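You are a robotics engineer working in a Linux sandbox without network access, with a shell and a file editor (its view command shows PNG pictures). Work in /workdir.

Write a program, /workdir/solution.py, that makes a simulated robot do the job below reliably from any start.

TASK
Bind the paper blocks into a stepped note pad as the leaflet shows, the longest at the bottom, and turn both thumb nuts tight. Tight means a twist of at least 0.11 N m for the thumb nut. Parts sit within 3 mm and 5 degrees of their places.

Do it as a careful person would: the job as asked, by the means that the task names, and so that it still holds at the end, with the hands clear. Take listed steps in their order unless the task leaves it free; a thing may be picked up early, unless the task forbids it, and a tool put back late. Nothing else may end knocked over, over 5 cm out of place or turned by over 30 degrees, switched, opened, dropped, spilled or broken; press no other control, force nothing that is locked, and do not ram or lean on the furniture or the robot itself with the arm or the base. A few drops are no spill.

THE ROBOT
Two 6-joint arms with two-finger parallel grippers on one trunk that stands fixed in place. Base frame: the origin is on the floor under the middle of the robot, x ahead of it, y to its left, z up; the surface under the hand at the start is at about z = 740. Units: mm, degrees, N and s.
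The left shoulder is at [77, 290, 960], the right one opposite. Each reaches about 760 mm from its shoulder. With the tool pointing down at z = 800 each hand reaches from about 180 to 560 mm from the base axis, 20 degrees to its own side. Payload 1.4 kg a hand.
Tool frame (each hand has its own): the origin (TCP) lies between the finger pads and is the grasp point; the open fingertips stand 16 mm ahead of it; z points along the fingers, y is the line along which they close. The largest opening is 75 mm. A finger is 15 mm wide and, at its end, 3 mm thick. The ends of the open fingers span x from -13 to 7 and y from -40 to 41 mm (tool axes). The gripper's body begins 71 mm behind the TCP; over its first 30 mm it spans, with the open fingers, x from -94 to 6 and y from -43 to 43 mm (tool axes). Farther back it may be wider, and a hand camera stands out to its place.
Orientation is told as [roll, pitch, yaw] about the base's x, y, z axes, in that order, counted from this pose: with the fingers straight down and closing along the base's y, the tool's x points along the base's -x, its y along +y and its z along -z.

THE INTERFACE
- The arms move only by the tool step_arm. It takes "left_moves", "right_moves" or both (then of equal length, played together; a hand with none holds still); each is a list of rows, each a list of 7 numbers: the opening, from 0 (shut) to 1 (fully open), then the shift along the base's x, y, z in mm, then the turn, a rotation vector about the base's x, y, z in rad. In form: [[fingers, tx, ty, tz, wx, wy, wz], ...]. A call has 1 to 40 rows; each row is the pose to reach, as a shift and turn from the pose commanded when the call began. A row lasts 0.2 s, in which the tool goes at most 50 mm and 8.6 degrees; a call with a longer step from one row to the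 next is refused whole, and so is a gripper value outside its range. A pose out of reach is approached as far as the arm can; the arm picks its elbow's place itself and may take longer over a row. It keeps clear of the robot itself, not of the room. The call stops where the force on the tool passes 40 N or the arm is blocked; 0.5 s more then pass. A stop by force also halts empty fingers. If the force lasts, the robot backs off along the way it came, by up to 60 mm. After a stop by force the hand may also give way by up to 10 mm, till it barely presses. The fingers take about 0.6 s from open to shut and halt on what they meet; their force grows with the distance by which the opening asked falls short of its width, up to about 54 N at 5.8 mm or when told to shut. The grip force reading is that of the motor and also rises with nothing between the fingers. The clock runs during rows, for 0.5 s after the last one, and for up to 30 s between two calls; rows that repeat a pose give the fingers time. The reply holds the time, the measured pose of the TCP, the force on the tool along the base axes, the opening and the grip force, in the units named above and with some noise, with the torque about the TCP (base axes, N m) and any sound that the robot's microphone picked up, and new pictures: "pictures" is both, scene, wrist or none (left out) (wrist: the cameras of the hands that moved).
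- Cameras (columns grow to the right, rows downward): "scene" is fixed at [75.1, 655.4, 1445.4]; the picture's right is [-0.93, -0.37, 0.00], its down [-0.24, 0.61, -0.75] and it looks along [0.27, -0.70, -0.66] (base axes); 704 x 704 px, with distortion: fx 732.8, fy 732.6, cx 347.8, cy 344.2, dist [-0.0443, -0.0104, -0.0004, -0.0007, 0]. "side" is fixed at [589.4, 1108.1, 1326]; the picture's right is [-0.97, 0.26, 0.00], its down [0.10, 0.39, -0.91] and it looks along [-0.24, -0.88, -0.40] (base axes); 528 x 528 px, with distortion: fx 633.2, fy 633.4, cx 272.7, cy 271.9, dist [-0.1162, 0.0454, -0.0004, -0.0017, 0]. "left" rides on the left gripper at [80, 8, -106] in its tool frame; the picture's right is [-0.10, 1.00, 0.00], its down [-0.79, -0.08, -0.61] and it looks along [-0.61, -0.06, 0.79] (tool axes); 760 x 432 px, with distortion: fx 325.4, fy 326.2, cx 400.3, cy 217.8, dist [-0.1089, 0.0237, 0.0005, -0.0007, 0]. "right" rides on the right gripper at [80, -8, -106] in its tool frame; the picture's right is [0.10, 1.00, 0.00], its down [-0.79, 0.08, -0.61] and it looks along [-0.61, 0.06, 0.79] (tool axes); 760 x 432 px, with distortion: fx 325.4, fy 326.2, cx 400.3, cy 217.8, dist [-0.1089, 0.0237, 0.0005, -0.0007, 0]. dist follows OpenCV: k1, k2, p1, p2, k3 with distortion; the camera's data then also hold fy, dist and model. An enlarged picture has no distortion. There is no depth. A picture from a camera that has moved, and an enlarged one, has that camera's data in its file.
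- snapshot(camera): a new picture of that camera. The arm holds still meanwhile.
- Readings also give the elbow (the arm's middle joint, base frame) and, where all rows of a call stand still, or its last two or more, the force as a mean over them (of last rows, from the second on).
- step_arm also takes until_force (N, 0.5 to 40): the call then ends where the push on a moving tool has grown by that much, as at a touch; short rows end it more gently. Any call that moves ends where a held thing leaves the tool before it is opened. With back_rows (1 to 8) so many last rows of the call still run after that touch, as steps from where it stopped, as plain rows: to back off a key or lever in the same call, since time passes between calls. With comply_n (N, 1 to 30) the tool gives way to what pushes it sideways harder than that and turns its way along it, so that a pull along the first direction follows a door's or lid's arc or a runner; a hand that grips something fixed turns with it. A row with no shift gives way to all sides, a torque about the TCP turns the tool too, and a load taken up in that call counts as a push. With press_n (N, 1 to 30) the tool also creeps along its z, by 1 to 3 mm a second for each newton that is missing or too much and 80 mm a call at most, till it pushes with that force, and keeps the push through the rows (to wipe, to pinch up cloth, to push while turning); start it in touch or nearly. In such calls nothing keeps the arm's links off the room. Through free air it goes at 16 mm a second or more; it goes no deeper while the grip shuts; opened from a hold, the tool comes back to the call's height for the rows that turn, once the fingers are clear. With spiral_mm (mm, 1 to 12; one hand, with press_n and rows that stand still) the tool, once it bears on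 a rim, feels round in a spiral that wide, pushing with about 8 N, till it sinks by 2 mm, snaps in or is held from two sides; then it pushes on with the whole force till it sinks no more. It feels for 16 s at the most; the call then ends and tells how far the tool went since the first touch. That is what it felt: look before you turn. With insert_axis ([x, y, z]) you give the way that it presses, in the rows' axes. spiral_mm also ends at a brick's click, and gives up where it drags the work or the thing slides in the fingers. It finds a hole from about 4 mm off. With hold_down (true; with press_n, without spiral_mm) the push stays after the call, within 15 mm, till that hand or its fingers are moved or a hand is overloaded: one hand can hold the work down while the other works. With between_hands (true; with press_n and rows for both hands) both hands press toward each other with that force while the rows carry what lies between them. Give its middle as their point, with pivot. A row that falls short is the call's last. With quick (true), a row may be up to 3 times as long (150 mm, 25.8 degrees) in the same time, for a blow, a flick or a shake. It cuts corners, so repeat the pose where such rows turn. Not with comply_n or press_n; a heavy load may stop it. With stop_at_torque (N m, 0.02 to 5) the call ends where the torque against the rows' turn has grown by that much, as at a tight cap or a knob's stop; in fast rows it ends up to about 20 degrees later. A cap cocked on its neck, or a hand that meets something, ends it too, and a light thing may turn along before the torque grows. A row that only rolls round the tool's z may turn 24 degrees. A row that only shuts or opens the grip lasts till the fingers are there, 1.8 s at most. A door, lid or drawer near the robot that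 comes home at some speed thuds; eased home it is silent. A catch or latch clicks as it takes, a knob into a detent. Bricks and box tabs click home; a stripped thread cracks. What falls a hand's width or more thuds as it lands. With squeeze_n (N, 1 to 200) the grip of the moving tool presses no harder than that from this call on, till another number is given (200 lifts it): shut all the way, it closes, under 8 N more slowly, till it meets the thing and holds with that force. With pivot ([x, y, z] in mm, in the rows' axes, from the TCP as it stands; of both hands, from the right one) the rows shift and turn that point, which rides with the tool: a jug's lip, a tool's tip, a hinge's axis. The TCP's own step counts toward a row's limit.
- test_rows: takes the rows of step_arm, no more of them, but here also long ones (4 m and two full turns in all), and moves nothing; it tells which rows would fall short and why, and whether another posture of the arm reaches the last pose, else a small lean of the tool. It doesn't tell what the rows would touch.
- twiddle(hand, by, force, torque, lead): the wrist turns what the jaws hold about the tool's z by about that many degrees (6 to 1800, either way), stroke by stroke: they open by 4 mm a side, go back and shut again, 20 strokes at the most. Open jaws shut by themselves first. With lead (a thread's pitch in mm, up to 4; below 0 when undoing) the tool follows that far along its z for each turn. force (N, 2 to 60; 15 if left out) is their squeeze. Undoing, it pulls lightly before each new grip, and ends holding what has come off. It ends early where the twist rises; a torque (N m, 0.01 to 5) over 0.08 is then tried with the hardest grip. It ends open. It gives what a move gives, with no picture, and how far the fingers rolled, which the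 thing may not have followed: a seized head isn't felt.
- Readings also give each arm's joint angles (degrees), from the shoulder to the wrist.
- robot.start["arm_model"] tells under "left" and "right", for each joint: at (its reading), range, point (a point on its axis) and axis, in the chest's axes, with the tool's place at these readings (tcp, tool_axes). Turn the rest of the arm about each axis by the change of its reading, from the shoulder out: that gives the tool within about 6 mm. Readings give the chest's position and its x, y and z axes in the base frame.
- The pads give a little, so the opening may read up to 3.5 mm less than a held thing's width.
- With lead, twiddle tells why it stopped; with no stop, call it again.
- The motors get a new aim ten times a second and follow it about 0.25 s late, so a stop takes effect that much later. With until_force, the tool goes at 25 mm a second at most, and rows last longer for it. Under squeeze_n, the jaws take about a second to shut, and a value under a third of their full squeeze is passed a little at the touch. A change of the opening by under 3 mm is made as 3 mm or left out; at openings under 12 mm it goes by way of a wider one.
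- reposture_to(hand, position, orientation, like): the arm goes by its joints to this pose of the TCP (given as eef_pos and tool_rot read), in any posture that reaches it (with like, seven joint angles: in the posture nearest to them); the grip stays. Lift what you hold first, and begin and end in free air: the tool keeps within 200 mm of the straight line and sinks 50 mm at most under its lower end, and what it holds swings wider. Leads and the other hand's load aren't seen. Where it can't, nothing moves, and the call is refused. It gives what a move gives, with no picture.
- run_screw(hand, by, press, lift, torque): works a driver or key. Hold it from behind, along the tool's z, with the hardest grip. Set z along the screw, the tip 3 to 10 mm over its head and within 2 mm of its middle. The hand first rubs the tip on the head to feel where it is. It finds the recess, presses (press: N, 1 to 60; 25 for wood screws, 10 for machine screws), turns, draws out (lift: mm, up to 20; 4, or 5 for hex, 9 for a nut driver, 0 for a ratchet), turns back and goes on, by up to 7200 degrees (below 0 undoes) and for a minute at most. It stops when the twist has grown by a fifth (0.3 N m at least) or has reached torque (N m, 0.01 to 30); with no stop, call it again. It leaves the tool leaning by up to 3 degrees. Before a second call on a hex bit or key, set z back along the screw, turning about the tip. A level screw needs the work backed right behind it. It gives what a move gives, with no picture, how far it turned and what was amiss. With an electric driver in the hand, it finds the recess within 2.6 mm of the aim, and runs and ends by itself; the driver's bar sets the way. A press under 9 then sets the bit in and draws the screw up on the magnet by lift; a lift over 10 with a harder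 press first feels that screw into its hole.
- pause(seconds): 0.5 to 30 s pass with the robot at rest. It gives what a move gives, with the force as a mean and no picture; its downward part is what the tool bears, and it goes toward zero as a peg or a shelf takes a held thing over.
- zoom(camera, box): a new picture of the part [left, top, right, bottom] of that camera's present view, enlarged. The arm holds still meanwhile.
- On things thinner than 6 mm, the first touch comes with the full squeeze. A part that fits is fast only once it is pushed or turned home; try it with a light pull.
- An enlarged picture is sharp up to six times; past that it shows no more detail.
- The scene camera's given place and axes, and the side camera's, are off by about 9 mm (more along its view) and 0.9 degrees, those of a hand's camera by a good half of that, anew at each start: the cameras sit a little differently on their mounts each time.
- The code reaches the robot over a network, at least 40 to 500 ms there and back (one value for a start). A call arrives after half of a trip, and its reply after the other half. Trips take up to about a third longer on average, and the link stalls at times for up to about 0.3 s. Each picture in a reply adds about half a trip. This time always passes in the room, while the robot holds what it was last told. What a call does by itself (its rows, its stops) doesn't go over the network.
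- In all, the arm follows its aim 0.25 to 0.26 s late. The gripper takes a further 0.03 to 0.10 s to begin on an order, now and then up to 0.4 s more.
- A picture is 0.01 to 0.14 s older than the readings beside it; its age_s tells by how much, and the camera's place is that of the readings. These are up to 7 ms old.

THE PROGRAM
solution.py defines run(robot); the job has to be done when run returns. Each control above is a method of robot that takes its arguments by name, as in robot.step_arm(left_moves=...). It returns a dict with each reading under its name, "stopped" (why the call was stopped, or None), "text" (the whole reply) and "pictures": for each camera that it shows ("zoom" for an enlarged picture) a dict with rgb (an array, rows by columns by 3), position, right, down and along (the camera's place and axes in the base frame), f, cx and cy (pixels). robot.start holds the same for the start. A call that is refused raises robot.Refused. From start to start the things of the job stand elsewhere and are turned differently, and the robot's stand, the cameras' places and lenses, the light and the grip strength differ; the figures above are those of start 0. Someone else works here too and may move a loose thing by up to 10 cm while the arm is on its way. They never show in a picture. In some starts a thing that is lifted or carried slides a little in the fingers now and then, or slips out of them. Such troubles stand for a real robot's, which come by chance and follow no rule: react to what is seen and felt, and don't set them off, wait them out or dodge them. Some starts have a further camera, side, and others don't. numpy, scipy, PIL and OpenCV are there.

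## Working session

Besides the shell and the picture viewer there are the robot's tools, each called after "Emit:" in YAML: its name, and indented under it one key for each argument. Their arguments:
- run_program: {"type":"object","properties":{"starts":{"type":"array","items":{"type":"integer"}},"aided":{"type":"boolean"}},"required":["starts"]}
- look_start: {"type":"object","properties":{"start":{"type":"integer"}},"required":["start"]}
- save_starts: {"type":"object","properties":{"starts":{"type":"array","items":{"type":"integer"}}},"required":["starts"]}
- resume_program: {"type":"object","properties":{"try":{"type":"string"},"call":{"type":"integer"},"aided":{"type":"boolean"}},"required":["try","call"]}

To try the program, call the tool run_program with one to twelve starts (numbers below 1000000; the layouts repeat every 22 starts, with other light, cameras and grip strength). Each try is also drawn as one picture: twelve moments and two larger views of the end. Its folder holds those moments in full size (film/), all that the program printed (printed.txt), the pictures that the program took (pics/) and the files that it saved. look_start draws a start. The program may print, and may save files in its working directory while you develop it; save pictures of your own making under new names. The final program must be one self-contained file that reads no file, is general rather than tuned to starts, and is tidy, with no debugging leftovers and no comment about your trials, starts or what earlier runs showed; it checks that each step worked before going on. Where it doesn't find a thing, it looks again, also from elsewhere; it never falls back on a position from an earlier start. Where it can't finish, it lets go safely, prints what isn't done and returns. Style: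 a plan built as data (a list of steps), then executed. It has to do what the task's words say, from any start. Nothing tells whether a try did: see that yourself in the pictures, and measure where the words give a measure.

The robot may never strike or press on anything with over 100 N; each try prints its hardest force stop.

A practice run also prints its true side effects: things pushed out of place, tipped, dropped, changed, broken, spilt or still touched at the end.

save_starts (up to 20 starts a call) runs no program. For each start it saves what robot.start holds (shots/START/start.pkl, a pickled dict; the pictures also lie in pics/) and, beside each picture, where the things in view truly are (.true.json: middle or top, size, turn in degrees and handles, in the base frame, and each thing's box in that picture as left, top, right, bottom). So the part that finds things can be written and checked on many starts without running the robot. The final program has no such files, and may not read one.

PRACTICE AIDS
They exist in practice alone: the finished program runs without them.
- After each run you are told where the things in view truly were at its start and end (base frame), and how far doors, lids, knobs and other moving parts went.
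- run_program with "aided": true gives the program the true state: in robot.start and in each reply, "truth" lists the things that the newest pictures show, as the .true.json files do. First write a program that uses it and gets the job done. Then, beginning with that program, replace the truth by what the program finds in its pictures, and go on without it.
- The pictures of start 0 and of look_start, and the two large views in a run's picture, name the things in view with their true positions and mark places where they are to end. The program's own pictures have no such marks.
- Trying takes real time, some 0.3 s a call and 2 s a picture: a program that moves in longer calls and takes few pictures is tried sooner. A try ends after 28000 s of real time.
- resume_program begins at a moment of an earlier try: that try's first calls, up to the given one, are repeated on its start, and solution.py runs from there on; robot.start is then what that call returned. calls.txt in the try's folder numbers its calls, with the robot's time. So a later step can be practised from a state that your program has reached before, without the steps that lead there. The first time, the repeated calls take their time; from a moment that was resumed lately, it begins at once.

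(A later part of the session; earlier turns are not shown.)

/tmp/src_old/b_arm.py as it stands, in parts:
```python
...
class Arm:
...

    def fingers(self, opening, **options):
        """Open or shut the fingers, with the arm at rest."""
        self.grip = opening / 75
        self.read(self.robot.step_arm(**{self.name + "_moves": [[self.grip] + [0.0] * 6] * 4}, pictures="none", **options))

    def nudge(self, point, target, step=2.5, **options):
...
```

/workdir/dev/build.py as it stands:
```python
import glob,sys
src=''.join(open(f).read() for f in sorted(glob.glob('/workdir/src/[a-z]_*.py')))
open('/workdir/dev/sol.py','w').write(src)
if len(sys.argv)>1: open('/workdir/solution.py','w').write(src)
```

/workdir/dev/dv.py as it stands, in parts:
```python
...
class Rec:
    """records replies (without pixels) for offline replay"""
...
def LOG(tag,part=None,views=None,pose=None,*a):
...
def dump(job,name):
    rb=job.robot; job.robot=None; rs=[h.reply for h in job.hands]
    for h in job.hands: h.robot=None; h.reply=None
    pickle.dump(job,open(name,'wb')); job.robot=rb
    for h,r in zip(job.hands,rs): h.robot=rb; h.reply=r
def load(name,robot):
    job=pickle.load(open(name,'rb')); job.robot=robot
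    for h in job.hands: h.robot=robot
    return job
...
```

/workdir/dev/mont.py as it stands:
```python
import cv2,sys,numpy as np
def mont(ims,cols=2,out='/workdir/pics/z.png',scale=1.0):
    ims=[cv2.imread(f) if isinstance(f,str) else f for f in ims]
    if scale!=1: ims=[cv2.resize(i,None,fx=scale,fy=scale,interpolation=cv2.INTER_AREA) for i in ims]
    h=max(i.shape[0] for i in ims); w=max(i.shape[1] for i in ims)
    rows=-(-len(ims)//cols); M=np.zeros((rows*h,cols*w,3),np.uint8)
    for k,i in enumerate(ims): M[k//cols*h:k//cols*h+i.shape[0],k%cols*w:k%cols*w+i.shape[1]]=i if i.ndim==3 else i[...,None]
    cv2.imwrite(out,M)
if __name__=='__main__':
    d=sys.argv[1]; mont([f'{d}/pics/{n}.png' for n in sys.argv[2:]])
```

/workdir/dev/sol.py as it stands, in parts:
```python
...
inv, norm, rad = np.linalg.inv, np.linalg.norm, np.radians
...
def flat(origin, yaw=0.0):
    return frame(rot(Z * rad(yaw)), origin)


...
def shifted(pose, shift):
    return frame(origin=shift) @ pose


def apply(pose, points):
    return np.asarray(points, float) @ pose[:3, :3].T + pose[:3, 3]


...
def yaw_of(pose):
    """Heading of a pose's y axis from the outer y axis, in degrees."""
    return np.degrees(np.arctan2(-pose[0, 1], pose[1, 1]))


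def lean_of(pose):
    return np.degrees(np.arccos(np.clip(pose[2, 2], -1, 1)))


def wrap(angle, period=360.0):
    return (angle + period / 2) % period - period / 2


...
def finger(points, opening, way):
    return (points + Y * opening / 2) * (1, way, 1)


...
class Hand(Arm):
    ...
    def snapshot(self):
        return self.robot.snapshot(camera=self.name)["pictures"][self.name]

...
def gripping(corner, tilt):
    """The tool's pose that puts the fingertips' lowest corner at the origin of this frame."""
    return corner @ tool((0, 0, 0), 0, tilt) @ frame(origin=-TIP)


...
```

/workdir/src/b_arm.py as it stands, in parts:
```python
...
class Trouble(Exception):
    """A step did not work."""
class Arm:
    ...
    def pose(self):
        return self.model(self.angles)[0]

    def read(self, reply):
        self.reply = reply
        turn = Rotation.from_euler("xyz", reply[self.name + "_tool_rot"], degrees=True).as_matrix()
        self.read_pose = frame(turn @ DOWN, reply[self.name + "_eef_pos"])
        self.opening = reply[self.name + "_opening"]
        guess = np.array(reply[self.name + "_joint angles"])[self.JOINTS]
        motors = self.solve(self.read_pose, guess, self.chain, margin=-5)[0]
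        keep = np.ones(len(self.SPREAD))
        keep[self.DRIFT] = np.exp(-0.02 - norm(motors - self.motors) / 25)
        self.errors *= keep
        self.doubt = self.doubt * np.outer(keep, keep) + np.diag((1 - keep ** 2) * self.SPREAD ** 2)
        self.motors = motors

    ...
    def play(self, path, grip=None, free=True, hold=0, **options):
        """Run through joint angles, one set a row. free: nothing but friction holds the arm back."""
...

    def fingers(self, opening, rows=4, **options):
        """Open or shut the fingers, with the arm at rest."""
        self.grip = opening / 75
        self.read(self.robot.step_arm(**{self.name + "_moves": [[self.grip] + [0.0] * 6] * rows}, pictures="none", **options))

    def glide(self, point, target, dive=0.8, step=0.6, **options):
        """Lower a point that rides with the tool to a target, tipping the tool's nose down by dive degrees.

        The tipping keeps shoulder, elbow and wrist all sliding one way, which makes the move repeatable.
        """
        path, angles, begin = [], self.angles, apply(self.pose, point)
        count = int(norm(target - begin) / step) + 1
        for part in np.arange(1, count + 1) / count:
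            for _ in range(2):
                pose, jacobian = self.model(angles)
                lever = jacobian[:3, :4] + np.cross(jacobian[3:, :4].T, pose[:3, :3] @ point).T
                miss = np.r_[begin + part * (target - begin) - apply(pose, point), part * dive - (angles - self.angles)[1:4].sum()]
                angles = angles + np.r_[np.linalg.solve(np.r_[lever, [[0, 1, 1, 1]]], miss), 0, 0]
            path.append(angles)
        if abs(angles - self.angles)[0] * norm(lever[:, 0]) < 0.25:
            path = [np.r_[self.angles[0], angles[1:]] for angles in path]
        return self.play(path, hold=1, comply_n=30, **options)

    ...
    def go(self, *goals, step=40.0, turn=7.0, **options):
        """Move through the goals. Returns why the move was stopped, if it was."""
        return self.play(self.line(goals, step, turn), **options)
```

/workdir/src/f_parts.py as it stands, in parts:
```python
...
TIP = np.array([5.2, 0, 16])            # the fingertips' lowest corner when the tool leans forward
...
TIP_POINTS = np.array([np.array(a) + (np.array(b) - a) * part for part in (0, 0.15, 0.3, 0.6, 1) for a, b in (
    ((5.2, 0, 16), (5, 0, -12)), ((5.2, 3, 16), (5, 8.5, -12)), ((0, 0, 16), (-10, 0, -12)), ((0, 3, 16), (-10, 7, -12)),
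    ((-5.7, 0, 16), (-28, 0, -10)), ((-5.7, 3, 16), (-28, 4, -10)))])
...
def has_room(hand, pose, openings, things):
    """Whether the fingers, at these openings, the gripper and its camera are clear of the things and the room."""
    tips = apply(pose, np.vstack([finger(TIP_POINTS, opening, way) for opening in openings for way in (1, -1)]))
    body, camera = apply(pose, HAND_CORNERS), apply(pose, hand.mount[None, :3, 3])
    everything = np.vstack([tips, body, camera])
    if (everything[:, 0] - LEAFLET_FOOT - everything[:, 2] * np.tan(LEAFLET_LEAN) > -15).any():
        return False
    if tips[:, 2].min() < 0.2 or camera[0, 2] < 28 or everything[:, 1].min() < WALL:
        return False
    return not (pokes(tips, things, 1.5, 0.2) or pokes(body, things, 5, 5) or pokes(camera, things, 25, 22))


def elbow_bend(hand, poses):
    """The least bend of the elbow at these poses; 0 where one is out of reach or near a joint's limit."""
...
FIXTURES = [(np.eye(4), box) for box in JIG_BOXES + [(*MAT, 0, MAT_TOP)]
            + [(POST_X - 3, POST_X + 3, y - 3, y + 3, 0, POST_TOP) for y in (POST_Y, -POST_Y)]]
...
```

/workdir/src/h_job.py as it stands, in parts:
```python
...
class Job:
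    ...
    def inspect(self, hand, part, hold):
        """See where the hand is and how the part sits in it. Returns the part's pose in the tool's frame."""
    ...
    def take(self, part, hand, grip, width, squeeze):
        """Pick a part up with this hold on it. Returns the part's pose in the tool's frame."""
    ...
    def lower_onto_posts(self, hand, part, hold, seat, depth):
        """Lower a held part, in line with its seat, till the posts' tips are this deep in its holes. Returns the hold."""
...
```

View /workdir/pics/z.png

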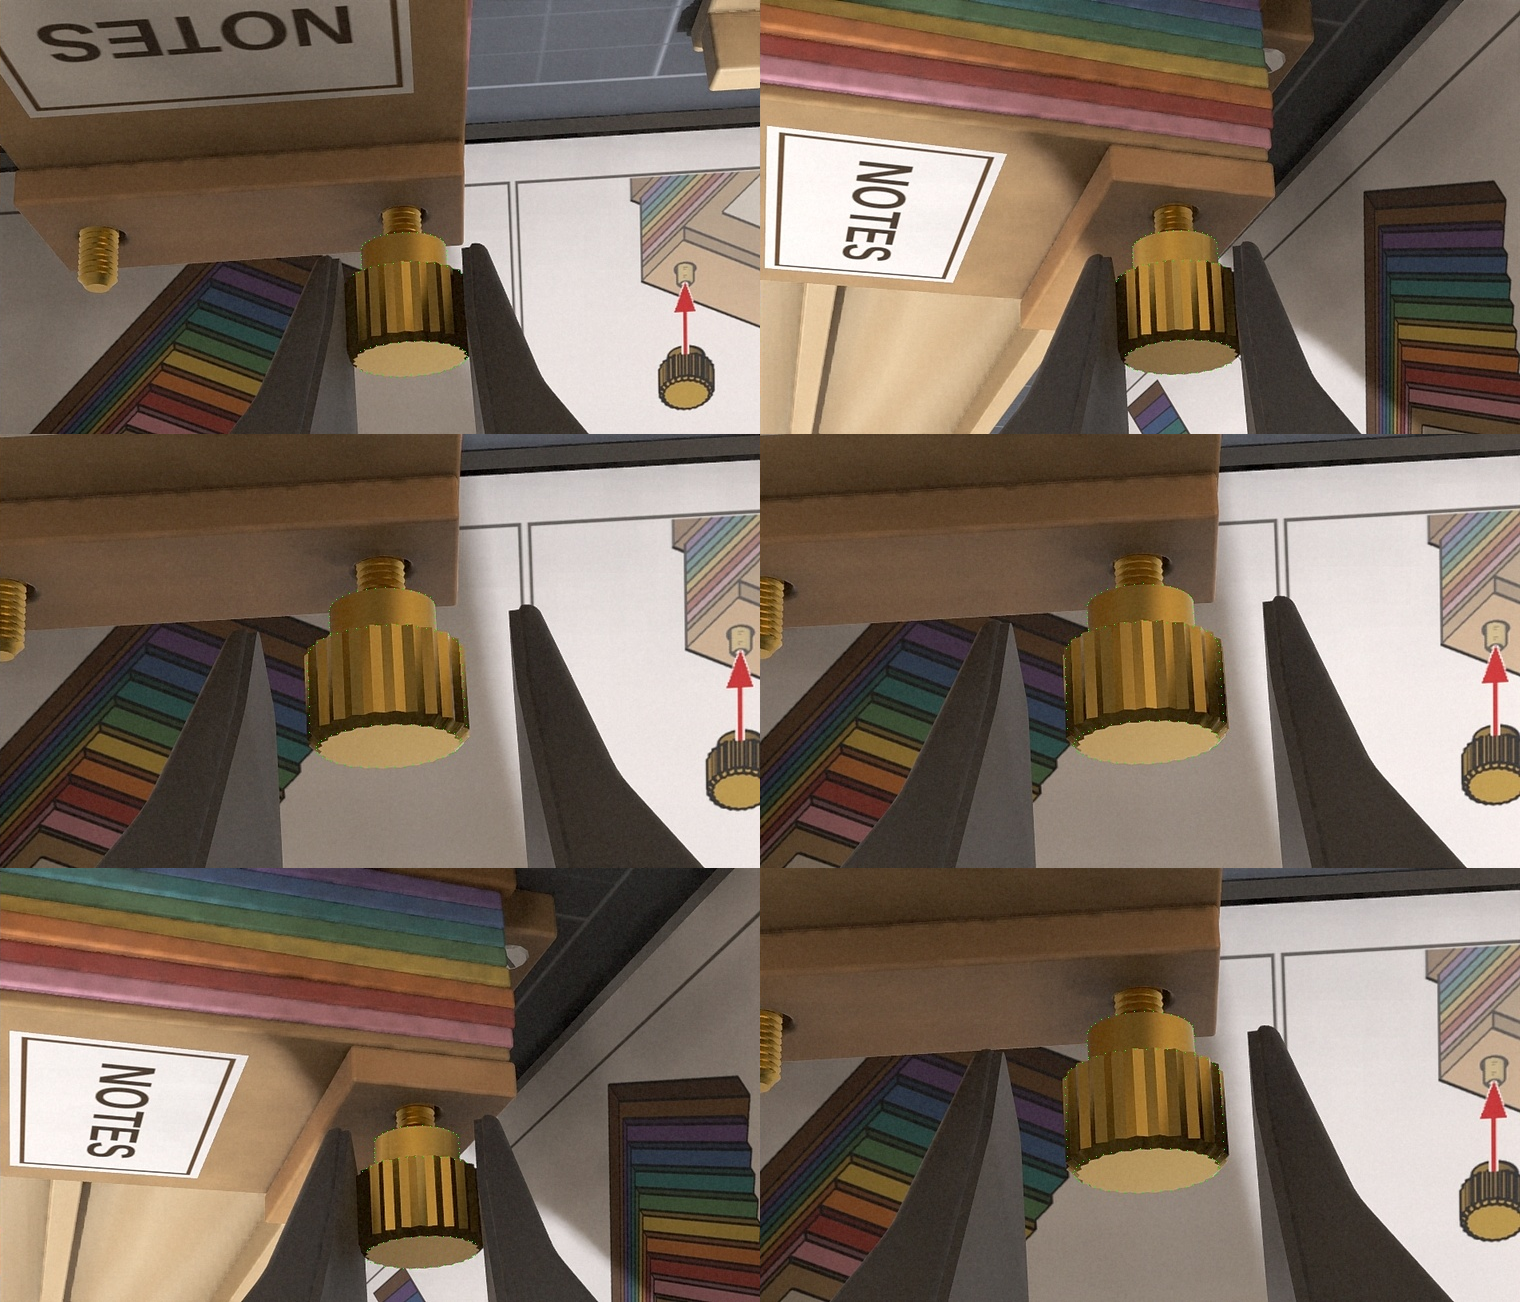

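```bash
cd /workdir; python3 - <<'E'
s=open('src/b_arm.py').read()
a=s.index("    def fingers("); b=s.index("    def glide(")
s=s[:a]+'''    def fingers(self, opening, **options):
        """Open or shut the fingers, with the arm's aim where it stands."""
        self.play([self.angles], opening, free=False, hold=3, **options)

'''+s[b:]
open('src/b_arm.py','w').write(s)
E
python3 dev/build.py; tail -1 runs/024_start1/calls.txt
cat > solution.py <<'E'
import sys; sys.path.insert(0,'/workdir/dev')
from dv import *
def run(robot):
    job=load('/workdir/runs/024_start1/nut.pkl',robot); h=job.hands[0]; n=job.nuts[0]
    grip=gripping(flat((-2,0,5.5)),36); hold=inv(grip)
    def tr():
        r=robot.snapshot(camera='left'); t=r['truth']; t=t['things'] if isinstance(t,dict) else t
        return [(x['centre'],x['yaw']) for x in t if x['name'] in('thumb nut','back board') and x['centre'][0]>400]
    def st(tag,*a):
        r=h.reply; LOG(tag,None,None,None,apply(h.pose@hold,np.zeros(3)),'yaw %.0f q3 %.0f'%(yaw_of(h.pose),h.motors[2]),'F',np.array(r['left_wrist_force']),'T',str(r['left_torque']),r['left_opening'],r['left_finger_force'],r['stopped'],*a)
    def swing(a,b,z,**k):
        return h.go(*[flat((59,20.5,z),y)@grip for y in np.linspace(a,b,int(abs(a-b)/7)+2)],**k)
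    z=43.3; h.fingers(25); swing(5,15,z); 
    for i in range(19):
        h.fingers(0,squeeze_n=15); a=apply(h.pose@hold,np.zeros(3))
        s=swing(15,-80,z-.2,free=False,stop_at_torque=.12); st('turned',a,tr() if i%3==0 or i>16 or s else ''); z-=.21
        h.fingers(25); swing(yaw_of(h.pose),15,z)
        if s and i>14: break
    dump(job,'nut.pkl')
E
```

```text
353 509.8 s step_arm
```

Emit:
resume_program:
  try: "runs/024_start1"
  call: 353
  aided: true

```text
start 1: the program ran to its end; ended at 758 s after 86 calls; force stops 0; side effects: none; picture: runs/025_start1/film.png
truly, at the start (base frame, mm): purple paper block middle [522.0, 113.0, 755.0], turned -89.0 degrees; blue paper block middle [526.0, -175.0, 755.0], turned -91.0 degrees; teal paper block middle [530.0, -95.0, 755.0], turned -89.0 degrees; green paper block middle [534.0, 196.0, 755.0], turned -91.0 degrees; yellow paper block middle [538.0, -259.0, 755.0], turned -89.0 degrees; orange paper block middle [385.0, 115.0, 755.0], turned -91.0 degrees; red paper block middle [389.0, -176.0, 755.0], turned -89.0 degrees; pink paper block middle [551.0, 287.0, 755.0], turned -91.0 degrees; front cover middle [397.0, 196.0, 755.0], turned -89.0 degrees; binding bar middle [361.0, -16.0, 742.0], turned -143.0 degrees; thumb nut middle [315.0, 48.0, 747.0], turned -88.0 degrees; thumb nut middle [301.0, -56.0, 747.0], turned -61.0 degrees; green tape roll middle [455.0, 400.0, 747.0], turned -90.0 degrees; back board middle [493.0, 10.0, 763.0], turned -90.0 degrees; blue tape roll middle [390.0, 475.0, 747.0], turned -90.0 degrees; red tape roll middle [552.0, 400.0, 747.0], turned -90.0 degrees
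truly, at the end (base frame, mm): purple paper block middle [496.0, 12.0, 749.0], turned -91.0 degrees; blue paper block middle [501.0, 11.0, 752.0], turned -91.0 degrees; teal paper block middle [504.0, 12.0, 755.0], turned -91.0 degrees; green paper block middle [508.0, 11.0, 758.0], turned -91.0 degrees; yellow paper block middle [513.0, 11.0, 761.0], turned -91.0 degrees; orange paper block middle [516.0, 12.0, 764.0], turned -92.0 degrees; red paper block middle [521.0, 11.0, 767.0], turned -91.0 degrees; pink paper block middle [524.0, 11.0, 770.0], turned -91.0 degrees; front cover middle [528.0, 11.0, 773.0], turned -91.0 degrees; binding bar middle [552.0, 10.0, 776.0], turned -91.0 degrees; thumb nut middle [552.0, 30.0, 786.0], turned -33.0 degrees; thumb nut middle [301.0, -56.0, 747.0], turned -61.0 degrees; back board middle [493.0, 10.0, 763.0], turned -90.0 degrees; leaflet middle [691.0, 10.0, 873.0], turned -90.0 degrees; red tape roll middle [552.0, 400.0, 747.0], turned -90.0 degrees; green tape roll middle [455.0, 400.0, 747.0], turned -90.0 degrees
```

```bash
cd /workdir; cat runs/025_start1/log.txt | cut -c1-230; tail -1 runs/025_start1/calls.txt
```

```text
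turned   [57.9 20.5 42. ] yaw -80 q3 50 F [-3.   1.  -0.5] T [0.07, 0.02, 0.06] 15.20 15.10 None [59.3 21.8 42.8] [([552.0, 31.0, 790.0], 169.0), ([493.0, 11.0, 763.0], -90.0)]
turned   [58.2 21.3 42.4] yaw -80 q3 50 F [-2.9  0.4 -0.8] T [0.03, -0.02, 0.02] 15.40 12.40 None [59.  20.5 43.5] 
turned   [57.6 19.8 41.5] yaw -80 q3 50 F [-4.4  1.4  0.1] T [0.02, -0.09, 0.06] 15.40 12.20 None [60.1 21.9 42.7] 
turned   [57.7 20.3 41.9] yaw -80 q3 50 F [-2.1 -0.2  0.2] T [-0.03, 0.01, 0.08] 15.20 14.90 None [58.9 21.6 42.7] [([552.0, 31.0, 789.0], -115.0), ([493.0, 11.0, 763.0], -90.0)]
turned   [57.9 20.2 40.6] yaw -80 q3 50 F [-2.9 -0.5 -0.2] T [0.02, -0.01, 0.06] 15.20 11.30 None [58.6 20.  42.5] 
turned   [58.1 21.5 39. ] yaw -80 q3 49 F [-3.2  0.4 -0.1] T [0.04, -0.05, 0.04] 15.20 12.00 None [57.2 21.2 39.4] 
turned   [58.1 21.3 40.4] yaw -80 q3 50 F [-2.2  0.6  0.3] T [0.01, 0.01, 0.04] 15.20 11.00 None [58.4 20.5 41.3] [([552.0, 30.0, 789.0], -36.0), ([493.0, 11.0, 763.0], -90.0)]
turned   [57.7 21.8 37.6] yaw -80 q3 49 F [-3.6 -0.1 -0.5] T [0.06, -0.06, 0.01] 15.40 9.90 None [57.8 21.2 39. ] 
turned   [58.2 19.3 41.4] yaw -80 q3 49 F [-2.   1.1 -0.7] T [0.0, 0.02, 0.01] 15.00 16.90 None [60.9 21.2 42.4] 
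turned   [58.8 18.9 42.7] yaw -80 q3 49 F [-0.5 -0.8  0.9] T [0.05, -0.01, 0.03] 15.20 11.60 None [60.6 20.4 43.5] [([552.0, 30.0, 788.0], 53.0), ([493.0, 10.0, 763.0], -90.0)]
turned   [59.1 19.4 41.8] yaw -80 q3 49 F [-2.8 -0.8 -0.2] T [0.01, 0.0, 0.06] 15.20 11.20 None [59.2 19.6 43.1] 
turned   [58.4 19.3 41.4] yaw -80 q3 49 F [-2.1  0.4  0.2] T [0.0, -0.01, 0.02] 15.20 11.10 None [61.2 21.  42.1] 
turned   [58.5 20.  41.1] yaw -80 q3 49 F [-2.4  1.1 -0.2] T [0.0, -0.03, 0.02] 15.20 11.90 None [60.  21.  42.5] [([552.0, 30.0, 787.0], 143.0), ([493.0, 10.0, 763.0], -90.0)]
turned   [58.5 20.  38.5] yaw -80 q3 49 F [-3.5  1.3 -0.1] T [0.06, -0.13, 0.02] 15.20 14.90 None [59.4 20.7 40.7] 
turned   [57.5 20.4 39.4] yaw -80 q3 48 F [-2.8  0.2  1. ] T [0.06, -0.03, 0.02] 15.40 10.00 None [59.8 20.  40.2] 
turned   [58.9 19.9 39.7] yaw -80 q3 48 F [-2.6 -0.2 -1.2] T [-0.04, 0.01, 0.02] 15.40 11.30 None [59.3 20.5 40.2] [([552.0, 30.0, 787.0], -133.0), ([493.0, 10.0, 763.0], -90.0)]
turned   [57.4 21.  37.4] yaw -80 q3 49 F [-0.4 -0.9 -0.1] T [0.07, 0.07, 0.04] 15.40 11.10 None [59.4 21.9 38.3] 
turned   [58.4 20.5 39.5] yaw -80 q3 49 F [-6.5  1.5 -0.2] T [-0.03, -0.03, 0.05] 15.40 10.80 None [58.5 19.7 40.4] [([552.0, 31.0, 786.0], 39.0), ([493.0, 11.0, 763.0], -90.0)]
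turned   [58.5 20.8 40.1] yaw -79 q3 49 F [ 0.4 -0.6  0.8] T [0.08, 0.06, 0.07] 15.20 9.60 None [60.2 20.2 40.9] [([552.0, 30.0, 786.0], -33.0), ([493.0, 10.0, 763.0], -90.0)]
439 758.4 s step_arm
```

```bash
cd /workdir; cat > solution.py <<'E'
import sys; sys.path.insert(0,'/workdir/dev')
from dv import *
def run(robot):
    job=load('/workdir/runs/025_start1/nut.pkl',robot); h=job.hands[0]; n=job.nuts[0]
    grip=gripping(flat((-2,0,5.5)),36); hold=inv(grip)
    def tr():
        r=robot.snapshot(camera='left'); t=r['truth']; t=t['things'] if isinstance(t,dict) else t
        return [(x['centre'],x['yaw']) for x in t if x['name'] in('thumb nut','back board') and x['centre'][0]>400]
    def st(tag,*a):
        r=h.reply; LOG(tag,None,None,None,apply(h.pose@hold,np.zeros(3)),'yaw %.1f'%(yaw_of(h.pose)),'T',str(r['left_torque']),r['left_opening'],r['left_finger_force'],r['stopped'],[l for l in r['text'].split('\n') if 'sound' in l or 'hear' in l],*a)
    def swing(a,b,z,step=7,**k):
        return h.go(*[flat((59,20.5,z),y)@grip for y in np.linspace(a,b,int(abs(a-b)/step)+2)],**k)
    z=39
    swing(15,-10,z)
    for F in (15,25,40,200):
        h.fingers(0,squeeze_n=F); st('shut %d'%F,tr()); y=-10
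        for i in range(5):
            swing(y,y-8,z,step=2,free=False,hold=3); y-=8; st('  turned',tr())
        h.fingers(25); st('open',tr()); swing(yaw_of(h.pose),-10,z)
    dump(job,'nut.pkl')
E
```

```text
(no output)
```

Emit:
resume_program:
  try: "runs/025_start1"
  call: 439
  aided: true

```text
start 1: the program ran to its end; ended at 851 s after 61 calls; force stops 0; side effects: none; picture: runs/026_start1/film.png
truly, at the start (base frame, mm): purple paper block middle [522.0, 113.0, 755.0], turned -89.0 degrees; blue paper block middle [526.0, -175.0, 755.0], turned -91.0 degrees; teal paper block middle [530.0, -95.0, 755.0], turned -89.0 degrees; green paper block middle [534.0, 196.0, 755.0], turned -91.0 degrees; yellow paper block middle [538.0, -259.0, 755.0], turned -89.0 degrees; orange paper block middle [385.0, 115.0, 755.0], turned -91.0 degrees; red paper block middle [389.0, -176.0, 755.0], turned -89.0 degrees; pink paper block middle [551.0, 287.0, 755.0], turned -91.0 degrees; front cover middle [397.0, 196.0, 755.0], turned -89.0 degrees; binding bar middle [361.0, -16.0, 742.0], turned -143.0 degrees; thumb nut middle [315.0, 48.0, 747.0], turned -88.0 degrees; thumb nut middle [301.0, -56.0, 747.0], turned -61.0 degrees; green tape roll middle [455.0, 400.0, 747.0], turned -90.0 degrees; back board middle [493.0, 10.0, 763.0], turned -90.0 degrees; blue tape roll middle [390.0, 475.0, 747.0], turned -90.0 degrees; red tape roll middle [552.0, 400.0, 747.0], turned -90.0 degrees
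truly, at the end (base frame, mm): purple paper block middle [495.0, 12.0, 749.0], turned -92.0 degrees; blue paper block middle [500.0, 11.0, 752.0], turned -91.0 degrees; teal paper block middle [504.0, 11.0, 755.0], turned -91.0 degrees; green paper block middle [508.0, 11.0, 758.0], turned -91.0 degrees; yellow paper block middle [512.0, 11.0, 761.0], turned -91.0 degrees; orange paper block middle [516.0, 12.0, 764.0], turned -92.0 degrees; red paper block middle [520.0, 11.0, 767.0], turned -91.0 degrees; pink paper block middle [523.0, 11.0, 770.0], turned -92.0 degrees; front cover middle [527.0, 11.0, 773.0], turned -91.0 degrees; binding bar middle [551.0, 11.0, 776.0], turned -91.0 degrees; thumb nut middle [552.0, 30.0, 786.0], turned -118.0 degrees; thumb nut middle [301.0, -56.0, 747.0], turned -61.0 degrees; back board middle [493.0, 10.0, 763.0], turned -91.0 degrees; leaflet middle [691.0, 10.0, 873.0], turned -90.0 degrees; red tape roll middle [552.0, 400.0, 747.0], turned -90.0 degrees; green tape roll middle [455.0, 400.0, 747.0], turned -90.0 degrees
```

```bash
cd /workdir; cat runs/026_start1/log.txt | cut -c1-200; tail -1 runs/026_start1/calls.txt
```

```text
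shut 15   [60.4 20.3 41.1] yaw -9.9 T [0.01, -0.03, 0.04] 15.40 11.60 None [] [([552.0, 30.0, 786.0], -33.0), ([493.0, 10.0, 763.0], -90.0)]
  turned   [60.7 19.7 41.1] yaw -17.8 T [0.03, -0.07, 0.07] 15.20 11.50 None [] [([552.0, 30.0, 786.0], -34.0), ([493.0, 10.0, 763.0], -90.0)]
  turned   [60.3 18.5 41.1] yaw -25.7 T [0.0, -0.01, 0.07] 15.20 11.50 None [] [([552.0, 29.0, 786.0], -40.0), ([493.0, 10.0, 763.0], -91.0)]
  turned   [60.4 18.3 41.1] yaw -33.2 T [-0.04, 0.02, 0.09] 15.20 11.20 None [] [([552.0, 29.0, 786.0], -45.0), ([493.0, 10.0, 763.0], -91.0)]
  turned   [60.3 17.9 41. ] yaw -41.3 T [-0.02, 0.02, 0.04] 15.40 12.00 None [] [([552.0, 29.0, 786.0], -48.0), ([493.0, 10.0, 763.0], -91.0)]
  turned   [59.7 18.3 40.7] yaw -49.6 T [0.01, -0.09, 0.06] 15.40 12.80 None [] [([552.0, 29.0, 786.0], -48.0), ([493.0, 10.0, 763.0], -91.0)]
open   [61.  16.9 44.6] yaw -49.8 T [-0.05, -0.02, -0.01] 25.30 0.10 None [] [([552.0, 29.0, 786.0], -48.0), ([493.0, 10.0, 763.0], -91.0)]
shut 25   [58.9 19.2 39.8] yaw -10.0 T [0.05, 0.0, -0.01] 15.00 22.30 None [] [([552.0, 29.0, 786.0], -48.0), ([493.0, 10.0, 763.0], -91.0)]
  turned   [59.  19.5 39.5] yaw -17.4 T [0.02, -0.02, 0.11] 15.00 22.30 None [] [([552.0, 29.0, 786.0], -54.0), ([493.0, 10.0, 763.0], -91.0)]
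  turned   [58.8 19.1 39.8] yaw -25.4 T [-0.02, -0.05, 0.11] 15.20 22.50 None [] [([552.0, 29.0, 786.0], -56.0), ([493.0, 10.0, 763.0], -91.0)]
  turned   [58.5 19.6 39.5] yaw -33.5 T [0.01, -0.05, 0.09] 15.00 22.50 None [] [([552.0, 29.0, 786.0], -57.0), ([493.0, 10.0, 763.0], -91.0)]
  turned   [58.7 19.7 39.5] yaw -41.6 T [0.03, -0.02, 0.05] 15.00 21.30 None [] [([552.0, 29.0, 786.0], -57.0), ([493.0, 10.0, 763.0], -91.0)]
  turned   [58.3 19.8 39.3] yaw -49.4 T [0.03, -0.07, 0.1] 15.00 21.40 None [] [([552.0, 29.0, 786.0], -59.0), ([493.0, 10.0, 763.0], -91.0)]
open   [58.4 18.8 38.7] yaw -49.3 T [0.02, 0.01, 0.01] 24.90 0.20 None [] [([552.0, 29.0, 786.0], -59.0), ([493.0, 10.0, 763.0], -91.0)]
shut 40   [58.6 20.4 39.4] yaw -10.2 T [0.02, 0.0, 0.0] 14.70 38.70 None [] [([552.0, 30.0, 786.0], -59.0), ([493.0, 10.0, 763.0], -90.0)]
  turned   [58.8 19.6 39. ] yaw -16.9 T [0.02, -0.01, 0.13] 14.70 38.50 None [] [([552.0, 29.0, 786.0], -62.0), ([493.0, 10.0, 763.0], -91.0)]
  turned   [58.8 19.4 38.8] yaw -25.1 T [0.06, -0.01, 0.16] 14.70 38.40 None [] [([552.0, 29.0, 786.0], -68.0), ([493.0, 10.0, 763.0], -91.0)]
  turned   [59.1 19.5 38.9] yaw -32.8 T [0.01, 0.02, 0.16] 14.70 38.50 None [] [([552.0, 29.0, 786.0], -74.0), ([493.0, 10.0, 763.0], -91.0)]
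  turned   [59.1 19.6 38.8] yaw -40.6 T [0.07, 0.08, 0.19] 14.70 38.60 None [] [([552.0, 29.0, 786.0], -81.0), ([493.0, 10.0, 763.0], -91.0)]
  turned   [58.4 19.6 39.1] yaw -48.7 T [0.01, 0.05, 0.18] 14.70 39.20 None [] [([552.0, 29.0, 786.0], -87.0), ([493.0, 10.0, 763.0], -91.0)]
open   [58.3 19.1 39. ] yaw -48.8 T [0.0, 0.01, 0.04] 24.90 0.00 None [] [([552.0, 29.0, 786.0], -87.0), ([493.0, 10.0, 763.0], -91.0)]
shut 200   [61.2 20.9 38.7] yaw -10.0 T [0.04, -0.09, -0.02] 14.50 58.00 None [] [([553.0, 30.0, 786.0], -86.0), ([494.0, 10.0, 763.0], -90.0)]
  turned   [60.1 19.1 38.7] yaw -16.6 T [0.07, -0.02, 0.16] 14.50 58.00 None [] [([552.0, 30.0, 786.0], -90.0), ([493.0, 10.0, 763.0], -91.0)]
  turned   [59.9 19.  38.8] yaw -24.3 T [0.06, 0.06, 0.24] 14.50 58.30 None [] [([552.0, 30.0, 786.0], -97.0), ([493.0, 10.0, 763.0], -91.0)]
  turned   [60.1 18.8 38.8] yaw -32.3 T [0.0, 0.06, 0.25] 14.50 58.60 None [] [([552.0, 30.0, 786.0], -105.0), ([493.0, 10.0, 763.0], -91.0)]
  turned   [59.5 18.8 39. ] yaw -40.3 T [-0.05, 0.04, 0.25] 14.50 58.20 None [] [([552.0, 30.0, 787.0], -112.0), ([493.0, 10.0, 764.0], -91.0)]
  turned   [59.3 18.9 38.9] yaw -47.9 T [0.04, 0.14, 0.26] 14.50 58.30 None [] [([552.0, 30.0, 786.0], -119.0), ([493.0, 10.0, 764.0], -91.0)]
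open   [59.6 17.2 39.6] yaw -48.0 T [-0.01, 0.0, -0.05] 24.60 0.20 None [] [([552.0, 30.0, 786.0], -118.0), ([493.0, 10.0, 763.0], -91.0)]
500 850.8 s step_arm
```

```bash
cd /workdir
python3 - <<'E'
s=open('src/h_job.py').read()
s+='''
    def stroke_plan(self, post):
        """The hand, its hold on a nut on this post, and the headings between which it can swing."""
        plans = []
        for hand in self.hands:
            middle = hand.heading_to(post)
            for tilt in range(24, 49, 3):
                grip = gripping(NUT_CORNER, tilt)
                for half in (60, 50, 40, 30, 20):
                    poses = [flat(post, middle + part * half) @ grip for part in (-1, 0, 1)]
                    if elbow_bend(hand, poses) > 45 and all(has_room(hand, pose, [], FIXTURES[:-2]) for pose in poses):
                        plans.append((tilt + max(tilt - 39, 0) - half, hand, grip, (middle + half, middle - half)))
                        break
        if not plans:
            raise Trouble("no hand can turn the nut")
        return min(plans, key=lambda plan: plan[0])[1:]

    def swing(self, hand, grip, centre, to, step=7.5, **options):
        """Swing the hand about a nut's axis to a heading."""
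        now = to + wrap(yaw_of(hand.pose) - to)
        headings = np.linspace(now, to, int(abs(to - now) / step) + 2)[1:]
        return hand.go(*[flat(centre, heading) @ grip for heading in headings], turn=8.0, **options)
'''
open('src/h_job.py','w').write(s)
s=open('src/b_arm.py').read()
s=s.replace('''    def read(self, reply):''','''    def heading_to(self, point):
        """The heading from the shoulder to a point."""
        x, y, _ = point - apply(self.to_job, self.points[0])
        return np.degrees(np.arctan2(y, x))

    def read(self, reply):''')
open('src/b_arm.py','w').write(s)
s=open('src/f_parts.py').read()
s=s.replace("tips = apply(pose, np.vstack([finger(TIP_POINTS, opening, way) for opening in openings for way in (1, -1)]))","tips = apply(pose, np.vstack([TIP] + [finger(TIP_POINTS, opening, way) for opening in openings for way in (1, -1)])[len(openings) > 0:])")
s=s.replace("TILTS = ","NUT_CORNER = flat((-2, 0, 5.5))\nTILTS = ")
open('src/f_parts.py','w').write(s)
E
python3 dev/build.py
cat > solution.py <<'E'
import sys; sys.path.insert(0,'/workdir/dev')
from dv import *
def run(robot):
    robot=Rec(robot); job=load('/workdir/runs/026_start1/nut.pkl',robot); n=job.nuts[1]; post=np.array([59,-20,39.])
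    job.hands[0].go(shifted(job.hands[0].pose,Z*30)); job.nuts[0].pose=flat((59,20,39))
    h,grip,(a,b)=job.stroke_plan(post); tilt=180-lean_of(grip); print(h.name,tilt,a,b)
    n.pose=flat(n.pose[:3,3],h.heading_to(n.pose[:3,3]))
    hold=job.take(n,h,grip,16,25)
    hold=job.lower_onto_posts(h,n,hold,flat(post,a-20),0.7)
    def st(tag,*x):
        r=h.reply; LOG(tag,None,None,None,apply(h.pose@inv(grip),np.zeros(3))-c,'T',r[h.name+'_torque'][2],r['stopped'],'b',h.bias[:3],*x)
    c=np.r_[post[:2],44]
    job.swing(h,inv(hold),c-Z,b,free=False); hold=job.inspect(h,n,hold)
    for i in range(12):
        h.fingers(26); st('open'); job.swing(h,grip,c,a); st('back',h.friction*100)
        h.fingers(0,squeeze_n=15); st('shut'); c[2]-=.8*(a-b)/360
        job.swing(h,grip,c,b,free=False); st('turn')
    dump(job,'nut.pkl')
E
```

```text
(no output)
```

Emit:
resume_program:
  try: "runs/026_start1"
  call: 500

```text
start 1: the program ran to its end; ended at 1028 s after 72 calls; force stops 0; side effects: pad nut b is still touched; picture: runs/027_start1/film.png
truly, at the start (base frame, mm): purple paper block middle [522.0, 113.0, 755.0], turned -89.0 degrees; blue paper block middle [526.0, -175.0, 755.0], turned -91.0 degrees; teal paper block middle [530.0, -95.0, 755.0], turned -89.0 degrees; green paper block middle [534.0, 196.0, 755.0], turned -91.0 degrees; yellow paper block middle [538.0, -259.0, 755.0], turned -89.0 degrees; orange paper block middle [385.0, 115.0, 755.0], turned -91.0 degrees; red paper block middle [389.0, -176.0, 755.0], turned -89.0 degrees; pink paper block middle [551.0, 287.0, 755.0], turned -91.0 degrees; front cover middle [397.0, 196.0, 755.0], turned -89.0 degrees; binding bar middle [361.0, -16.0, 742.0], turned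 -143.0 degrees; thumb nut middle [315.0, 48.0, 747.0], turned -88.0 degrees; thumb nut middle [301.0, -56.0, 747.0], turned -61.0 degrees; green tape roll middle [455.0, 400.0, 747.0], turned -90.0 degrees; back board middle [493.0, 10.0, 763.0], turned -90.0 degrees; blue tape roll middle [390.0, 475.0, 747.0], turned -90.0 degrees; red tape roll middle [552.0, 400.0, 747.0], turned -90.0 degrees
truly, at the end (base frame, mm): purple paper block middle [495.0, 12.0, 749.0], turned -92.0 degrees; blue paper block middle [500.0, 11.0, 752.0], turned -91.0 degrees; teal paper block middle [503.0, 11.0, 755.0], turned -92.0 degrees; green paper block middle [508.0, 11.0, 758.0], turned -91.0 degrees; yellow paper block middle [512.0, 11.0, 761.0], turned -91.0 degrees; orange paper block middle [516.0, 11.0, 764.0], turned -93.0 degrees; red paper block middle [520.0, 11.0, 767.0], turned -92.0 degrees; pink paper block middle [523.0, 11.0, 770.0], turned -92.0 degrees; front cover middle [527.0, 10.0, 773.0], turned -91.0 degrees; binding bar middle [551.0, 10.0, 776.0], turned -91.0 degrees; thumb nut middle [552.0, 29.0, 786.0], turned -119.0 degrees; thumb nut middle [551.0, -11.0, 788.0], turned 127.0 degrees; back board middle [493.0, 10.0, 763.0], turned -91.0 degrees; leaflet middle [691.0, 10.0, 873.0], turned -90.0 degrees; blue tape roll middle [390.0, 475.0, 747.0], turned -90.0 degrees; green tape roll middle [455.0, 400.0, 747.0], turned -90.0 degrees
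right 36.0 80.51641118762424 -19.48358881237576
```

```bash
cd /workdir; cat runs/027_start1/log.txt | cut -c1-120; cat dev/coarse.py
```

```text
hover #1 thumb  right 36.00 0.64 0.72 [-0.4 -0.1  0.1 -0.1  0.5 -0. ]
  down   [-0.4  1.1  7.6  0.8 -0.7  0. ]
  down   [ 0.2  1.   1.3  0.4 -0.4 -0.2]
  down   [-0.3 -0.2 -0.2 -0.1  0.3 -0.1]
grip   15.00 [ 2.1  1.3  1.2  0.2 -0.4  0.1]
inspect #2 thumb  0.64 0.79 slip [ 3.1 -0.2  1.1 -0.  -0.1 -0. ] at [ 61.8 -18.   59.9  -0.1   0.2  60.6]
inspect #3 thumb  0.62 0.78 slip [-0.1 -0.1  0.3 -0.  -0.1  0. ] at [ 57.6 -20.4  54.2   0.1  -0.7  60.2]
  glide   [ 57.4 -20.5  48.2] 66.13
  glide   [ 58.5 -20.4  43.8] 64.13
inspect #4 thumb  0.58 0.75 slip [ 0.2  0.  -0.  -0.6 -0.1  0.1] at [ 58.7 -19.4  43.8  -0.2   0.6  60.2]
inspect #5 thumb  0.64 0.78 slip [-0.8 -0.5  0.3 -0.1 -0.1 -0. ] at [ 58.5 -19.5  44.   -0.    0.1 -19.5]
open   [-2.3  3.  -0.6] T 0.01 None b [2.6 0.5 1.3]
back   [-0.6  1.6  0.6] T -0.08 None b [2.7 0.2 1. ] [  13.1   48.    16.2 1166.9  991.4 1109.2]
shut   [-1.1  2.9  0.9] T 0.02 None b [2.7 0.2 1. ]
turn   [1.9 0.5 1.6] T 0.04 None b [2.7 0.2 1. ]
open   [3.  1.4 5. ] T -0.02 None b [2.7 0.2 1. ]
back   [ 1.1  1.1 -0.1] T 0.00 None b [ 2.1 -0.5  1.3] [  13.1   48.3   16.  1189.6  997.8 1098.8]
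shut   [-0.9  2.7  0.1] T -0.01 None b [ 2.1 -0.5  1.3]
turn   [1.1 0.1 0.8] T 0.04 None b [ 2.1 -0.5  1.3]
open   [1.5 0.5 2.5] T 0.02 None b [ 2.1 -0.5  1.3]
back   [-0.2  0.6  1.1] T -0.05 None b [ 2.3 -0.7  0.6] [  13.2   48.4   16.  1192.5  996.3 1097.7]
shut   [-0.8  0.6  2.4] T -0.03 None b [ 2.3 -0.7  0.6]
turn   [1.2 0.2 1.9] T 0.08 None b [ 2.3 -0.7  0.6]
open   [ 1.8 -0.3  3.1] T 0.04 None b [ 2.3 -0.7  0.6]
back   [ 0.9 -0.7 -0.8] T -0.08 None b [ 1.6 -0.4  1. ] [  13.1   48.3   16.  1190.8  998.  1098.7]
shut   [0.2 0.2 2.1] T -0.03 None b [ 1.6 -0.4  1. ]
turn   [1.  0.7 1.6] T 0.03 None b [ 1.6 -0.4  1. ]
open   [-0.   0.9  2.2] T 0.01 None b [ 1.6 -0.4  1. ]
back   [-1.5  0.8  0.6] T 0.03 None b [ 2.3 -0.8  0.4] [  13.1   48.3   16.  1189.6  997.1 1099.3]
shut   [-1.7  1.5 -0.4] T 0.01 None b [ 2.3 -0.8  0.4]
turn   [ 0.4  0.7 -0.8] T 0.08 None b [ 2.3 -0.8  0.4]
open   [1.7 1.4 0.2] T -0.03 None b [ 2.3 -0.8  0.4]
back   [ 0.3  0.1 -0.2] T 0.00 None b [ 2.3 -0.8  0.7] [  13.1   48.3   16.  1190.   997.3 1099.1]
shut   [-0.3  0.  -1.9] T -0.05 None b [ 2.3 -0.8  0.7]
turn   [ 0.2  0.8 -1.5] T 0.09 None b [ 2.3 -0.8  0.7]
open   [ 1.6  0.2 -1.2] T 0.00 None b [ 2.3 -0.8  0.7]
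back   [0.8 0.4 0.1] T -0.04 None b [ 1.9 -0.9  0.8] [  13.1   48.3   16.  1190.2  997.3 1099. ]
shut   [-1.1  1.3 -0. ] T 0.01 None b [ 1.9 -0.9  0.8]
turn   [ 0.5  0.4 -0.2] T 0.12 None b [ 1.9 -0.9  0.8]
open   [1.  0.3 0.3] T 0.00 None b [ 1.9 -0.9  0.8]
back   [-1.  -0.6  0.1] T -0.01 None b [ 2.4 -0.5  0.6] [  13.1   48.3   16.  1190.1  997.2 1099. ]
shut   [-1.7  1.9  1.6] T -0.06 None b [ 2.4 -0.5  0.6]
turn   [0.7 0.4 1.1] T 0.09 None b [ 2.4 -0.5  0.6]
open   [2.1 0.3 3.2] T 0.02 None b [ 2.4 -0.5  0.6]
back   [ 0.2 -0.2 -0.4] T -0.01 None b [ 2.2 -0.3  0.8] [  13.1   48.3   16.  1190.1  997.2 1099. ]
shut   [-0.7  1.6  1.4] T 0.01 None b [ 2.2 -0.3  0.8]
turn   [0.7 0.  0.4] T 0.08 None b [ 2.2 -0.3  0.8]
open   [ 1.8 -0.1  2.2] T 0.02 None b [ 2.2 -0.3  0.8]
back   [-0.1  0.7 -0. ] T -0.02 None b [ 2.2 -0.6  0.9] [  13.1   48.3   16.  1190.1  997.2 1099. ]
shut   [-0.9  1.3  2. ] T 0.03 None b [ 2.2 -0.6  0.9]
turn   [1.1 0.4 1.6] T 0.04 None b [ 2.2 -0.6  0.9]
open   [1.3 0.1 1.6] T 0.01 None b [ 2.2 -0.6  0.9]
back   [0.1 0.7 0.5] T 0.01 None b [ 2.1 -1.   0.6] [  13.1   48.3   16.  1190.1  997.2 1099. ]
shut   [-0.3  0.9  0.2] T -0.01 None b [ 2.1 -1.   0.6]
turn   [0.6 0.4 0.4] T 0.00 None b [ 2.1 -1.   0.6]
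open   [1.  0.2 0.9] T 0.01 None b [ 2.1 -1.   0.6]
back   [0.1 0.5 0.7] T -0.05 None b [ 2.  -1.3 -0.1] [  13.1   48.3   16.  1190.1  997.2 1099. ]
shut   [-1.2  1.2 -1.4] T 0.04 None b [ 2.  -1.3 -0.1]
turn   [ 0.2  0.3 -2.8] T 0.01 None b [ 2.  -1.3 -0.1]
from jig import *
from scipy.optimize import minimize
def labels():
    U,V=np.meshgrid(np.arange(-198,100,6.),np.arange(-345,346,6.)); U=U.ravel(); V=V.ravel()
    mat=(U>-182)&(abs(V)<330); rack=(U>-141)&(U<80)&(abs(V)>69)&(abs(V)<305)
    brd=((abs(U)<72)&(abs(V)<30))|((abs(U)<40)&(abs(V)<42))|((abs(U)<84)&(abs(V)<20))
    wood=~mat|rack|brd
    keep=~((U>60)&(abs(V)>69))
    return np.c_[U,V,np.where(rack|brd,6,0)][keep],wood[keep]*1.
LP,LW=labels()
def warm(rgb):
    a=cv2.GaussianBlur(rgb.astype(np.float32),(0,0),1)+8
    return ((a.max(2)-a.min(2))/a.max(2)).clip(0,.5)*.0+np.clip(np.maximum((a[...,0]-a[...,2])/(a[...,0]+a[...,2]),(a.max(2)-a.min(2))/a.max(2)-.45),-.2,.25)
def handmask(pic):
    m=np.full(pic.rgb.shape[:2],255,np.uint8)
    cv2.fillPoly(m,[np.array([(120,432),(130,335),(290,160),(330,160),(335,335),(465,335),(465,160),(510,160),(670,335),(680,432)])],0)
    return m
def coarse(pic,pose):
    W=warm(pic.rgb); h,w=W.shape; m=(pic.mask>0).astype(np.float32) if hasattr(pic,'mask') else np.ones_like(W)
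    def mk(sg):
        b=cv2.GaussianBlur(W*m,(0,0),sg)/(cv2.GaussianBlur(m,(0,0),sg)+1e-3); return np.dstack([b,m])
    def score(img,P):
        p=pic.proj(LP,P).astype(np.float32); s=cv2.remap(img,p[None,:,0],p[None,:,1],cv2.INTER_LINEAR)[0]
        k=s[:,1]*((LP-P[:3,3])@P[:3,2]>20); k=k/np.maximum(np.linalg.norm(LP-P[:3,3],axis=1),1)**2; k/=k.sum()+1e-12
        a=s[:,0]-k@s[:,0]; b=LW-k@LW
        return (k@(a*b))/np.sqrt((k@(a*a))*(k@(b*b))+1e-12)
    img=mk(5); g=np.radians(np.arange(-8,8.1,2))
    cands=[pose@twist(np.r_[0,0,0,a,b,c]) for a in g for b in g for c in g[2:7]]
    best=max(cands,key=lambda P:score(img,P))
    for sg in (4,2):
        img=mk(sg); sc=np.array([4,4,4,.012,.012,.012]); b0=best
        r=minimize(lambda x:-score(img,b0@twist(x*sc))+2e-4*x@x,np.zeros(6),method='Powell',options=dict(xtol=.05,ftol=1e-3))
        best=b0@twist(r.x*sc)
    return best,-r.fun
def locate(p,pose,par=PAR,sig=(4,3,2,1.5,1,.7,.7)):
    E,rg,B=jig(par,pose[:3,3]); v=~hidden(E[:,:3],pose[:3,3],B)
    pose,info=fitpose(p,E[v],rg[v],pose,sig=sig); info['idx']=np.flatnonzero(v)[info['ok']]; info['E']=E[v]
    return pose,info
```

Emit:
save_starts:
  starts: [22,23,24,25,26,27,28,29,30,31,32,33,34,35,36,37,38,39,40,41]

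```text
shots/22: start.pkl, pics/000_scene.true.json, pics/000_right.true.json, pics/000_left.true.json, pics/000_side.true.json
shots/23: start.pkl, pics/000_scene.true.json, pics/000_right.true.json, pics/000_left.true.json, pics/000_side.true.json
shots/24: start.pkl, pics/000_scene.true.json, pics/000_right.true.json, pics/000_left.true.json, pics/000_side.true.json
shots/25: start.pkl, pics/000_scene.true.json, pics/000_right.true.json, pics/000_left.true.json, pics/000_side.true.json
shots/26: start.pkl, pics/000_scene.true.json, pics/000_right.true.json, pics/000_left.true.json, pics/000_side.true.json
shots/27: start.pkl, pics/000_scene.true.json, pics/000_right.true.json, pics/000_left.true.json, pics/000_side.true.json
shots/28: start.pkl, pics/000_scene.true.json, pics/000_right.true.json, pics/000_left.true.json, pics/000_side.true.json
shots/29: start.pkl, pics/000_scene.true.json, pics/000_right.true.json, pics/000_left.true.json, pics/000_side.true.json
shots/30: start.pkl, pics/000_scene.true.json, pics/000_right.true.json, pics/000_left.true.json, pics/000_side.true.json
shots/31: start.pkl, pics/000_scene.true.json, pics/000_right.true.json, pics/000_left.true.json, pics/000_side.true.json
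shots/32: start.pkl, pics/000_scene.true.json, pics/000_right.true.json, pics/000_left.true.json, pics/000_side.true.json
shots/33: start.pkl, pics/000_scene.true.json, pics/000_right.true.json, pics/000_left.true.json, pics/000_side.true.json
shots/34: start.pkl, pics/000_scene.true.json, pics/000_right.true.json, pics/000_left.true.json, pics/000_side.true.json
shots/35: start.pkl, pics/000_scene.true.json, pics/000_right.true.json, pics/000_left.true.json, pics/000_side.true.json
shots/36: start.pkl, pics/000_scene.true.json, pics/000_right.true.json, pics/000_left.true.json, pics/000_side.true.json
shots/37: start.pkl, pics/000_scene.true.json, pics/000_right.true.json, pics/000_left.true.json, pics/000_side.true.json
shots/38: start.pkl, pics/000_scene.true.json, pics/000_right.true.json, pics/000_left.true.json, pics/000_side.true.json
shots/39: start.pkl, pics/000_scene.true.json, pics/000_right.true.json, pics/000_left.true.json, pics/000_side.true.json
shots/40: start.pkl, pics/000_scene.true.json, pics/000_right.true.json, pics/000_left.true.json, pics/000_side.true.json
shots/41: start.pkl, pics/000_scene.true.json, pics/000_right.true.json, pics/000_left.true.json, pics/000_side.true.json
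```

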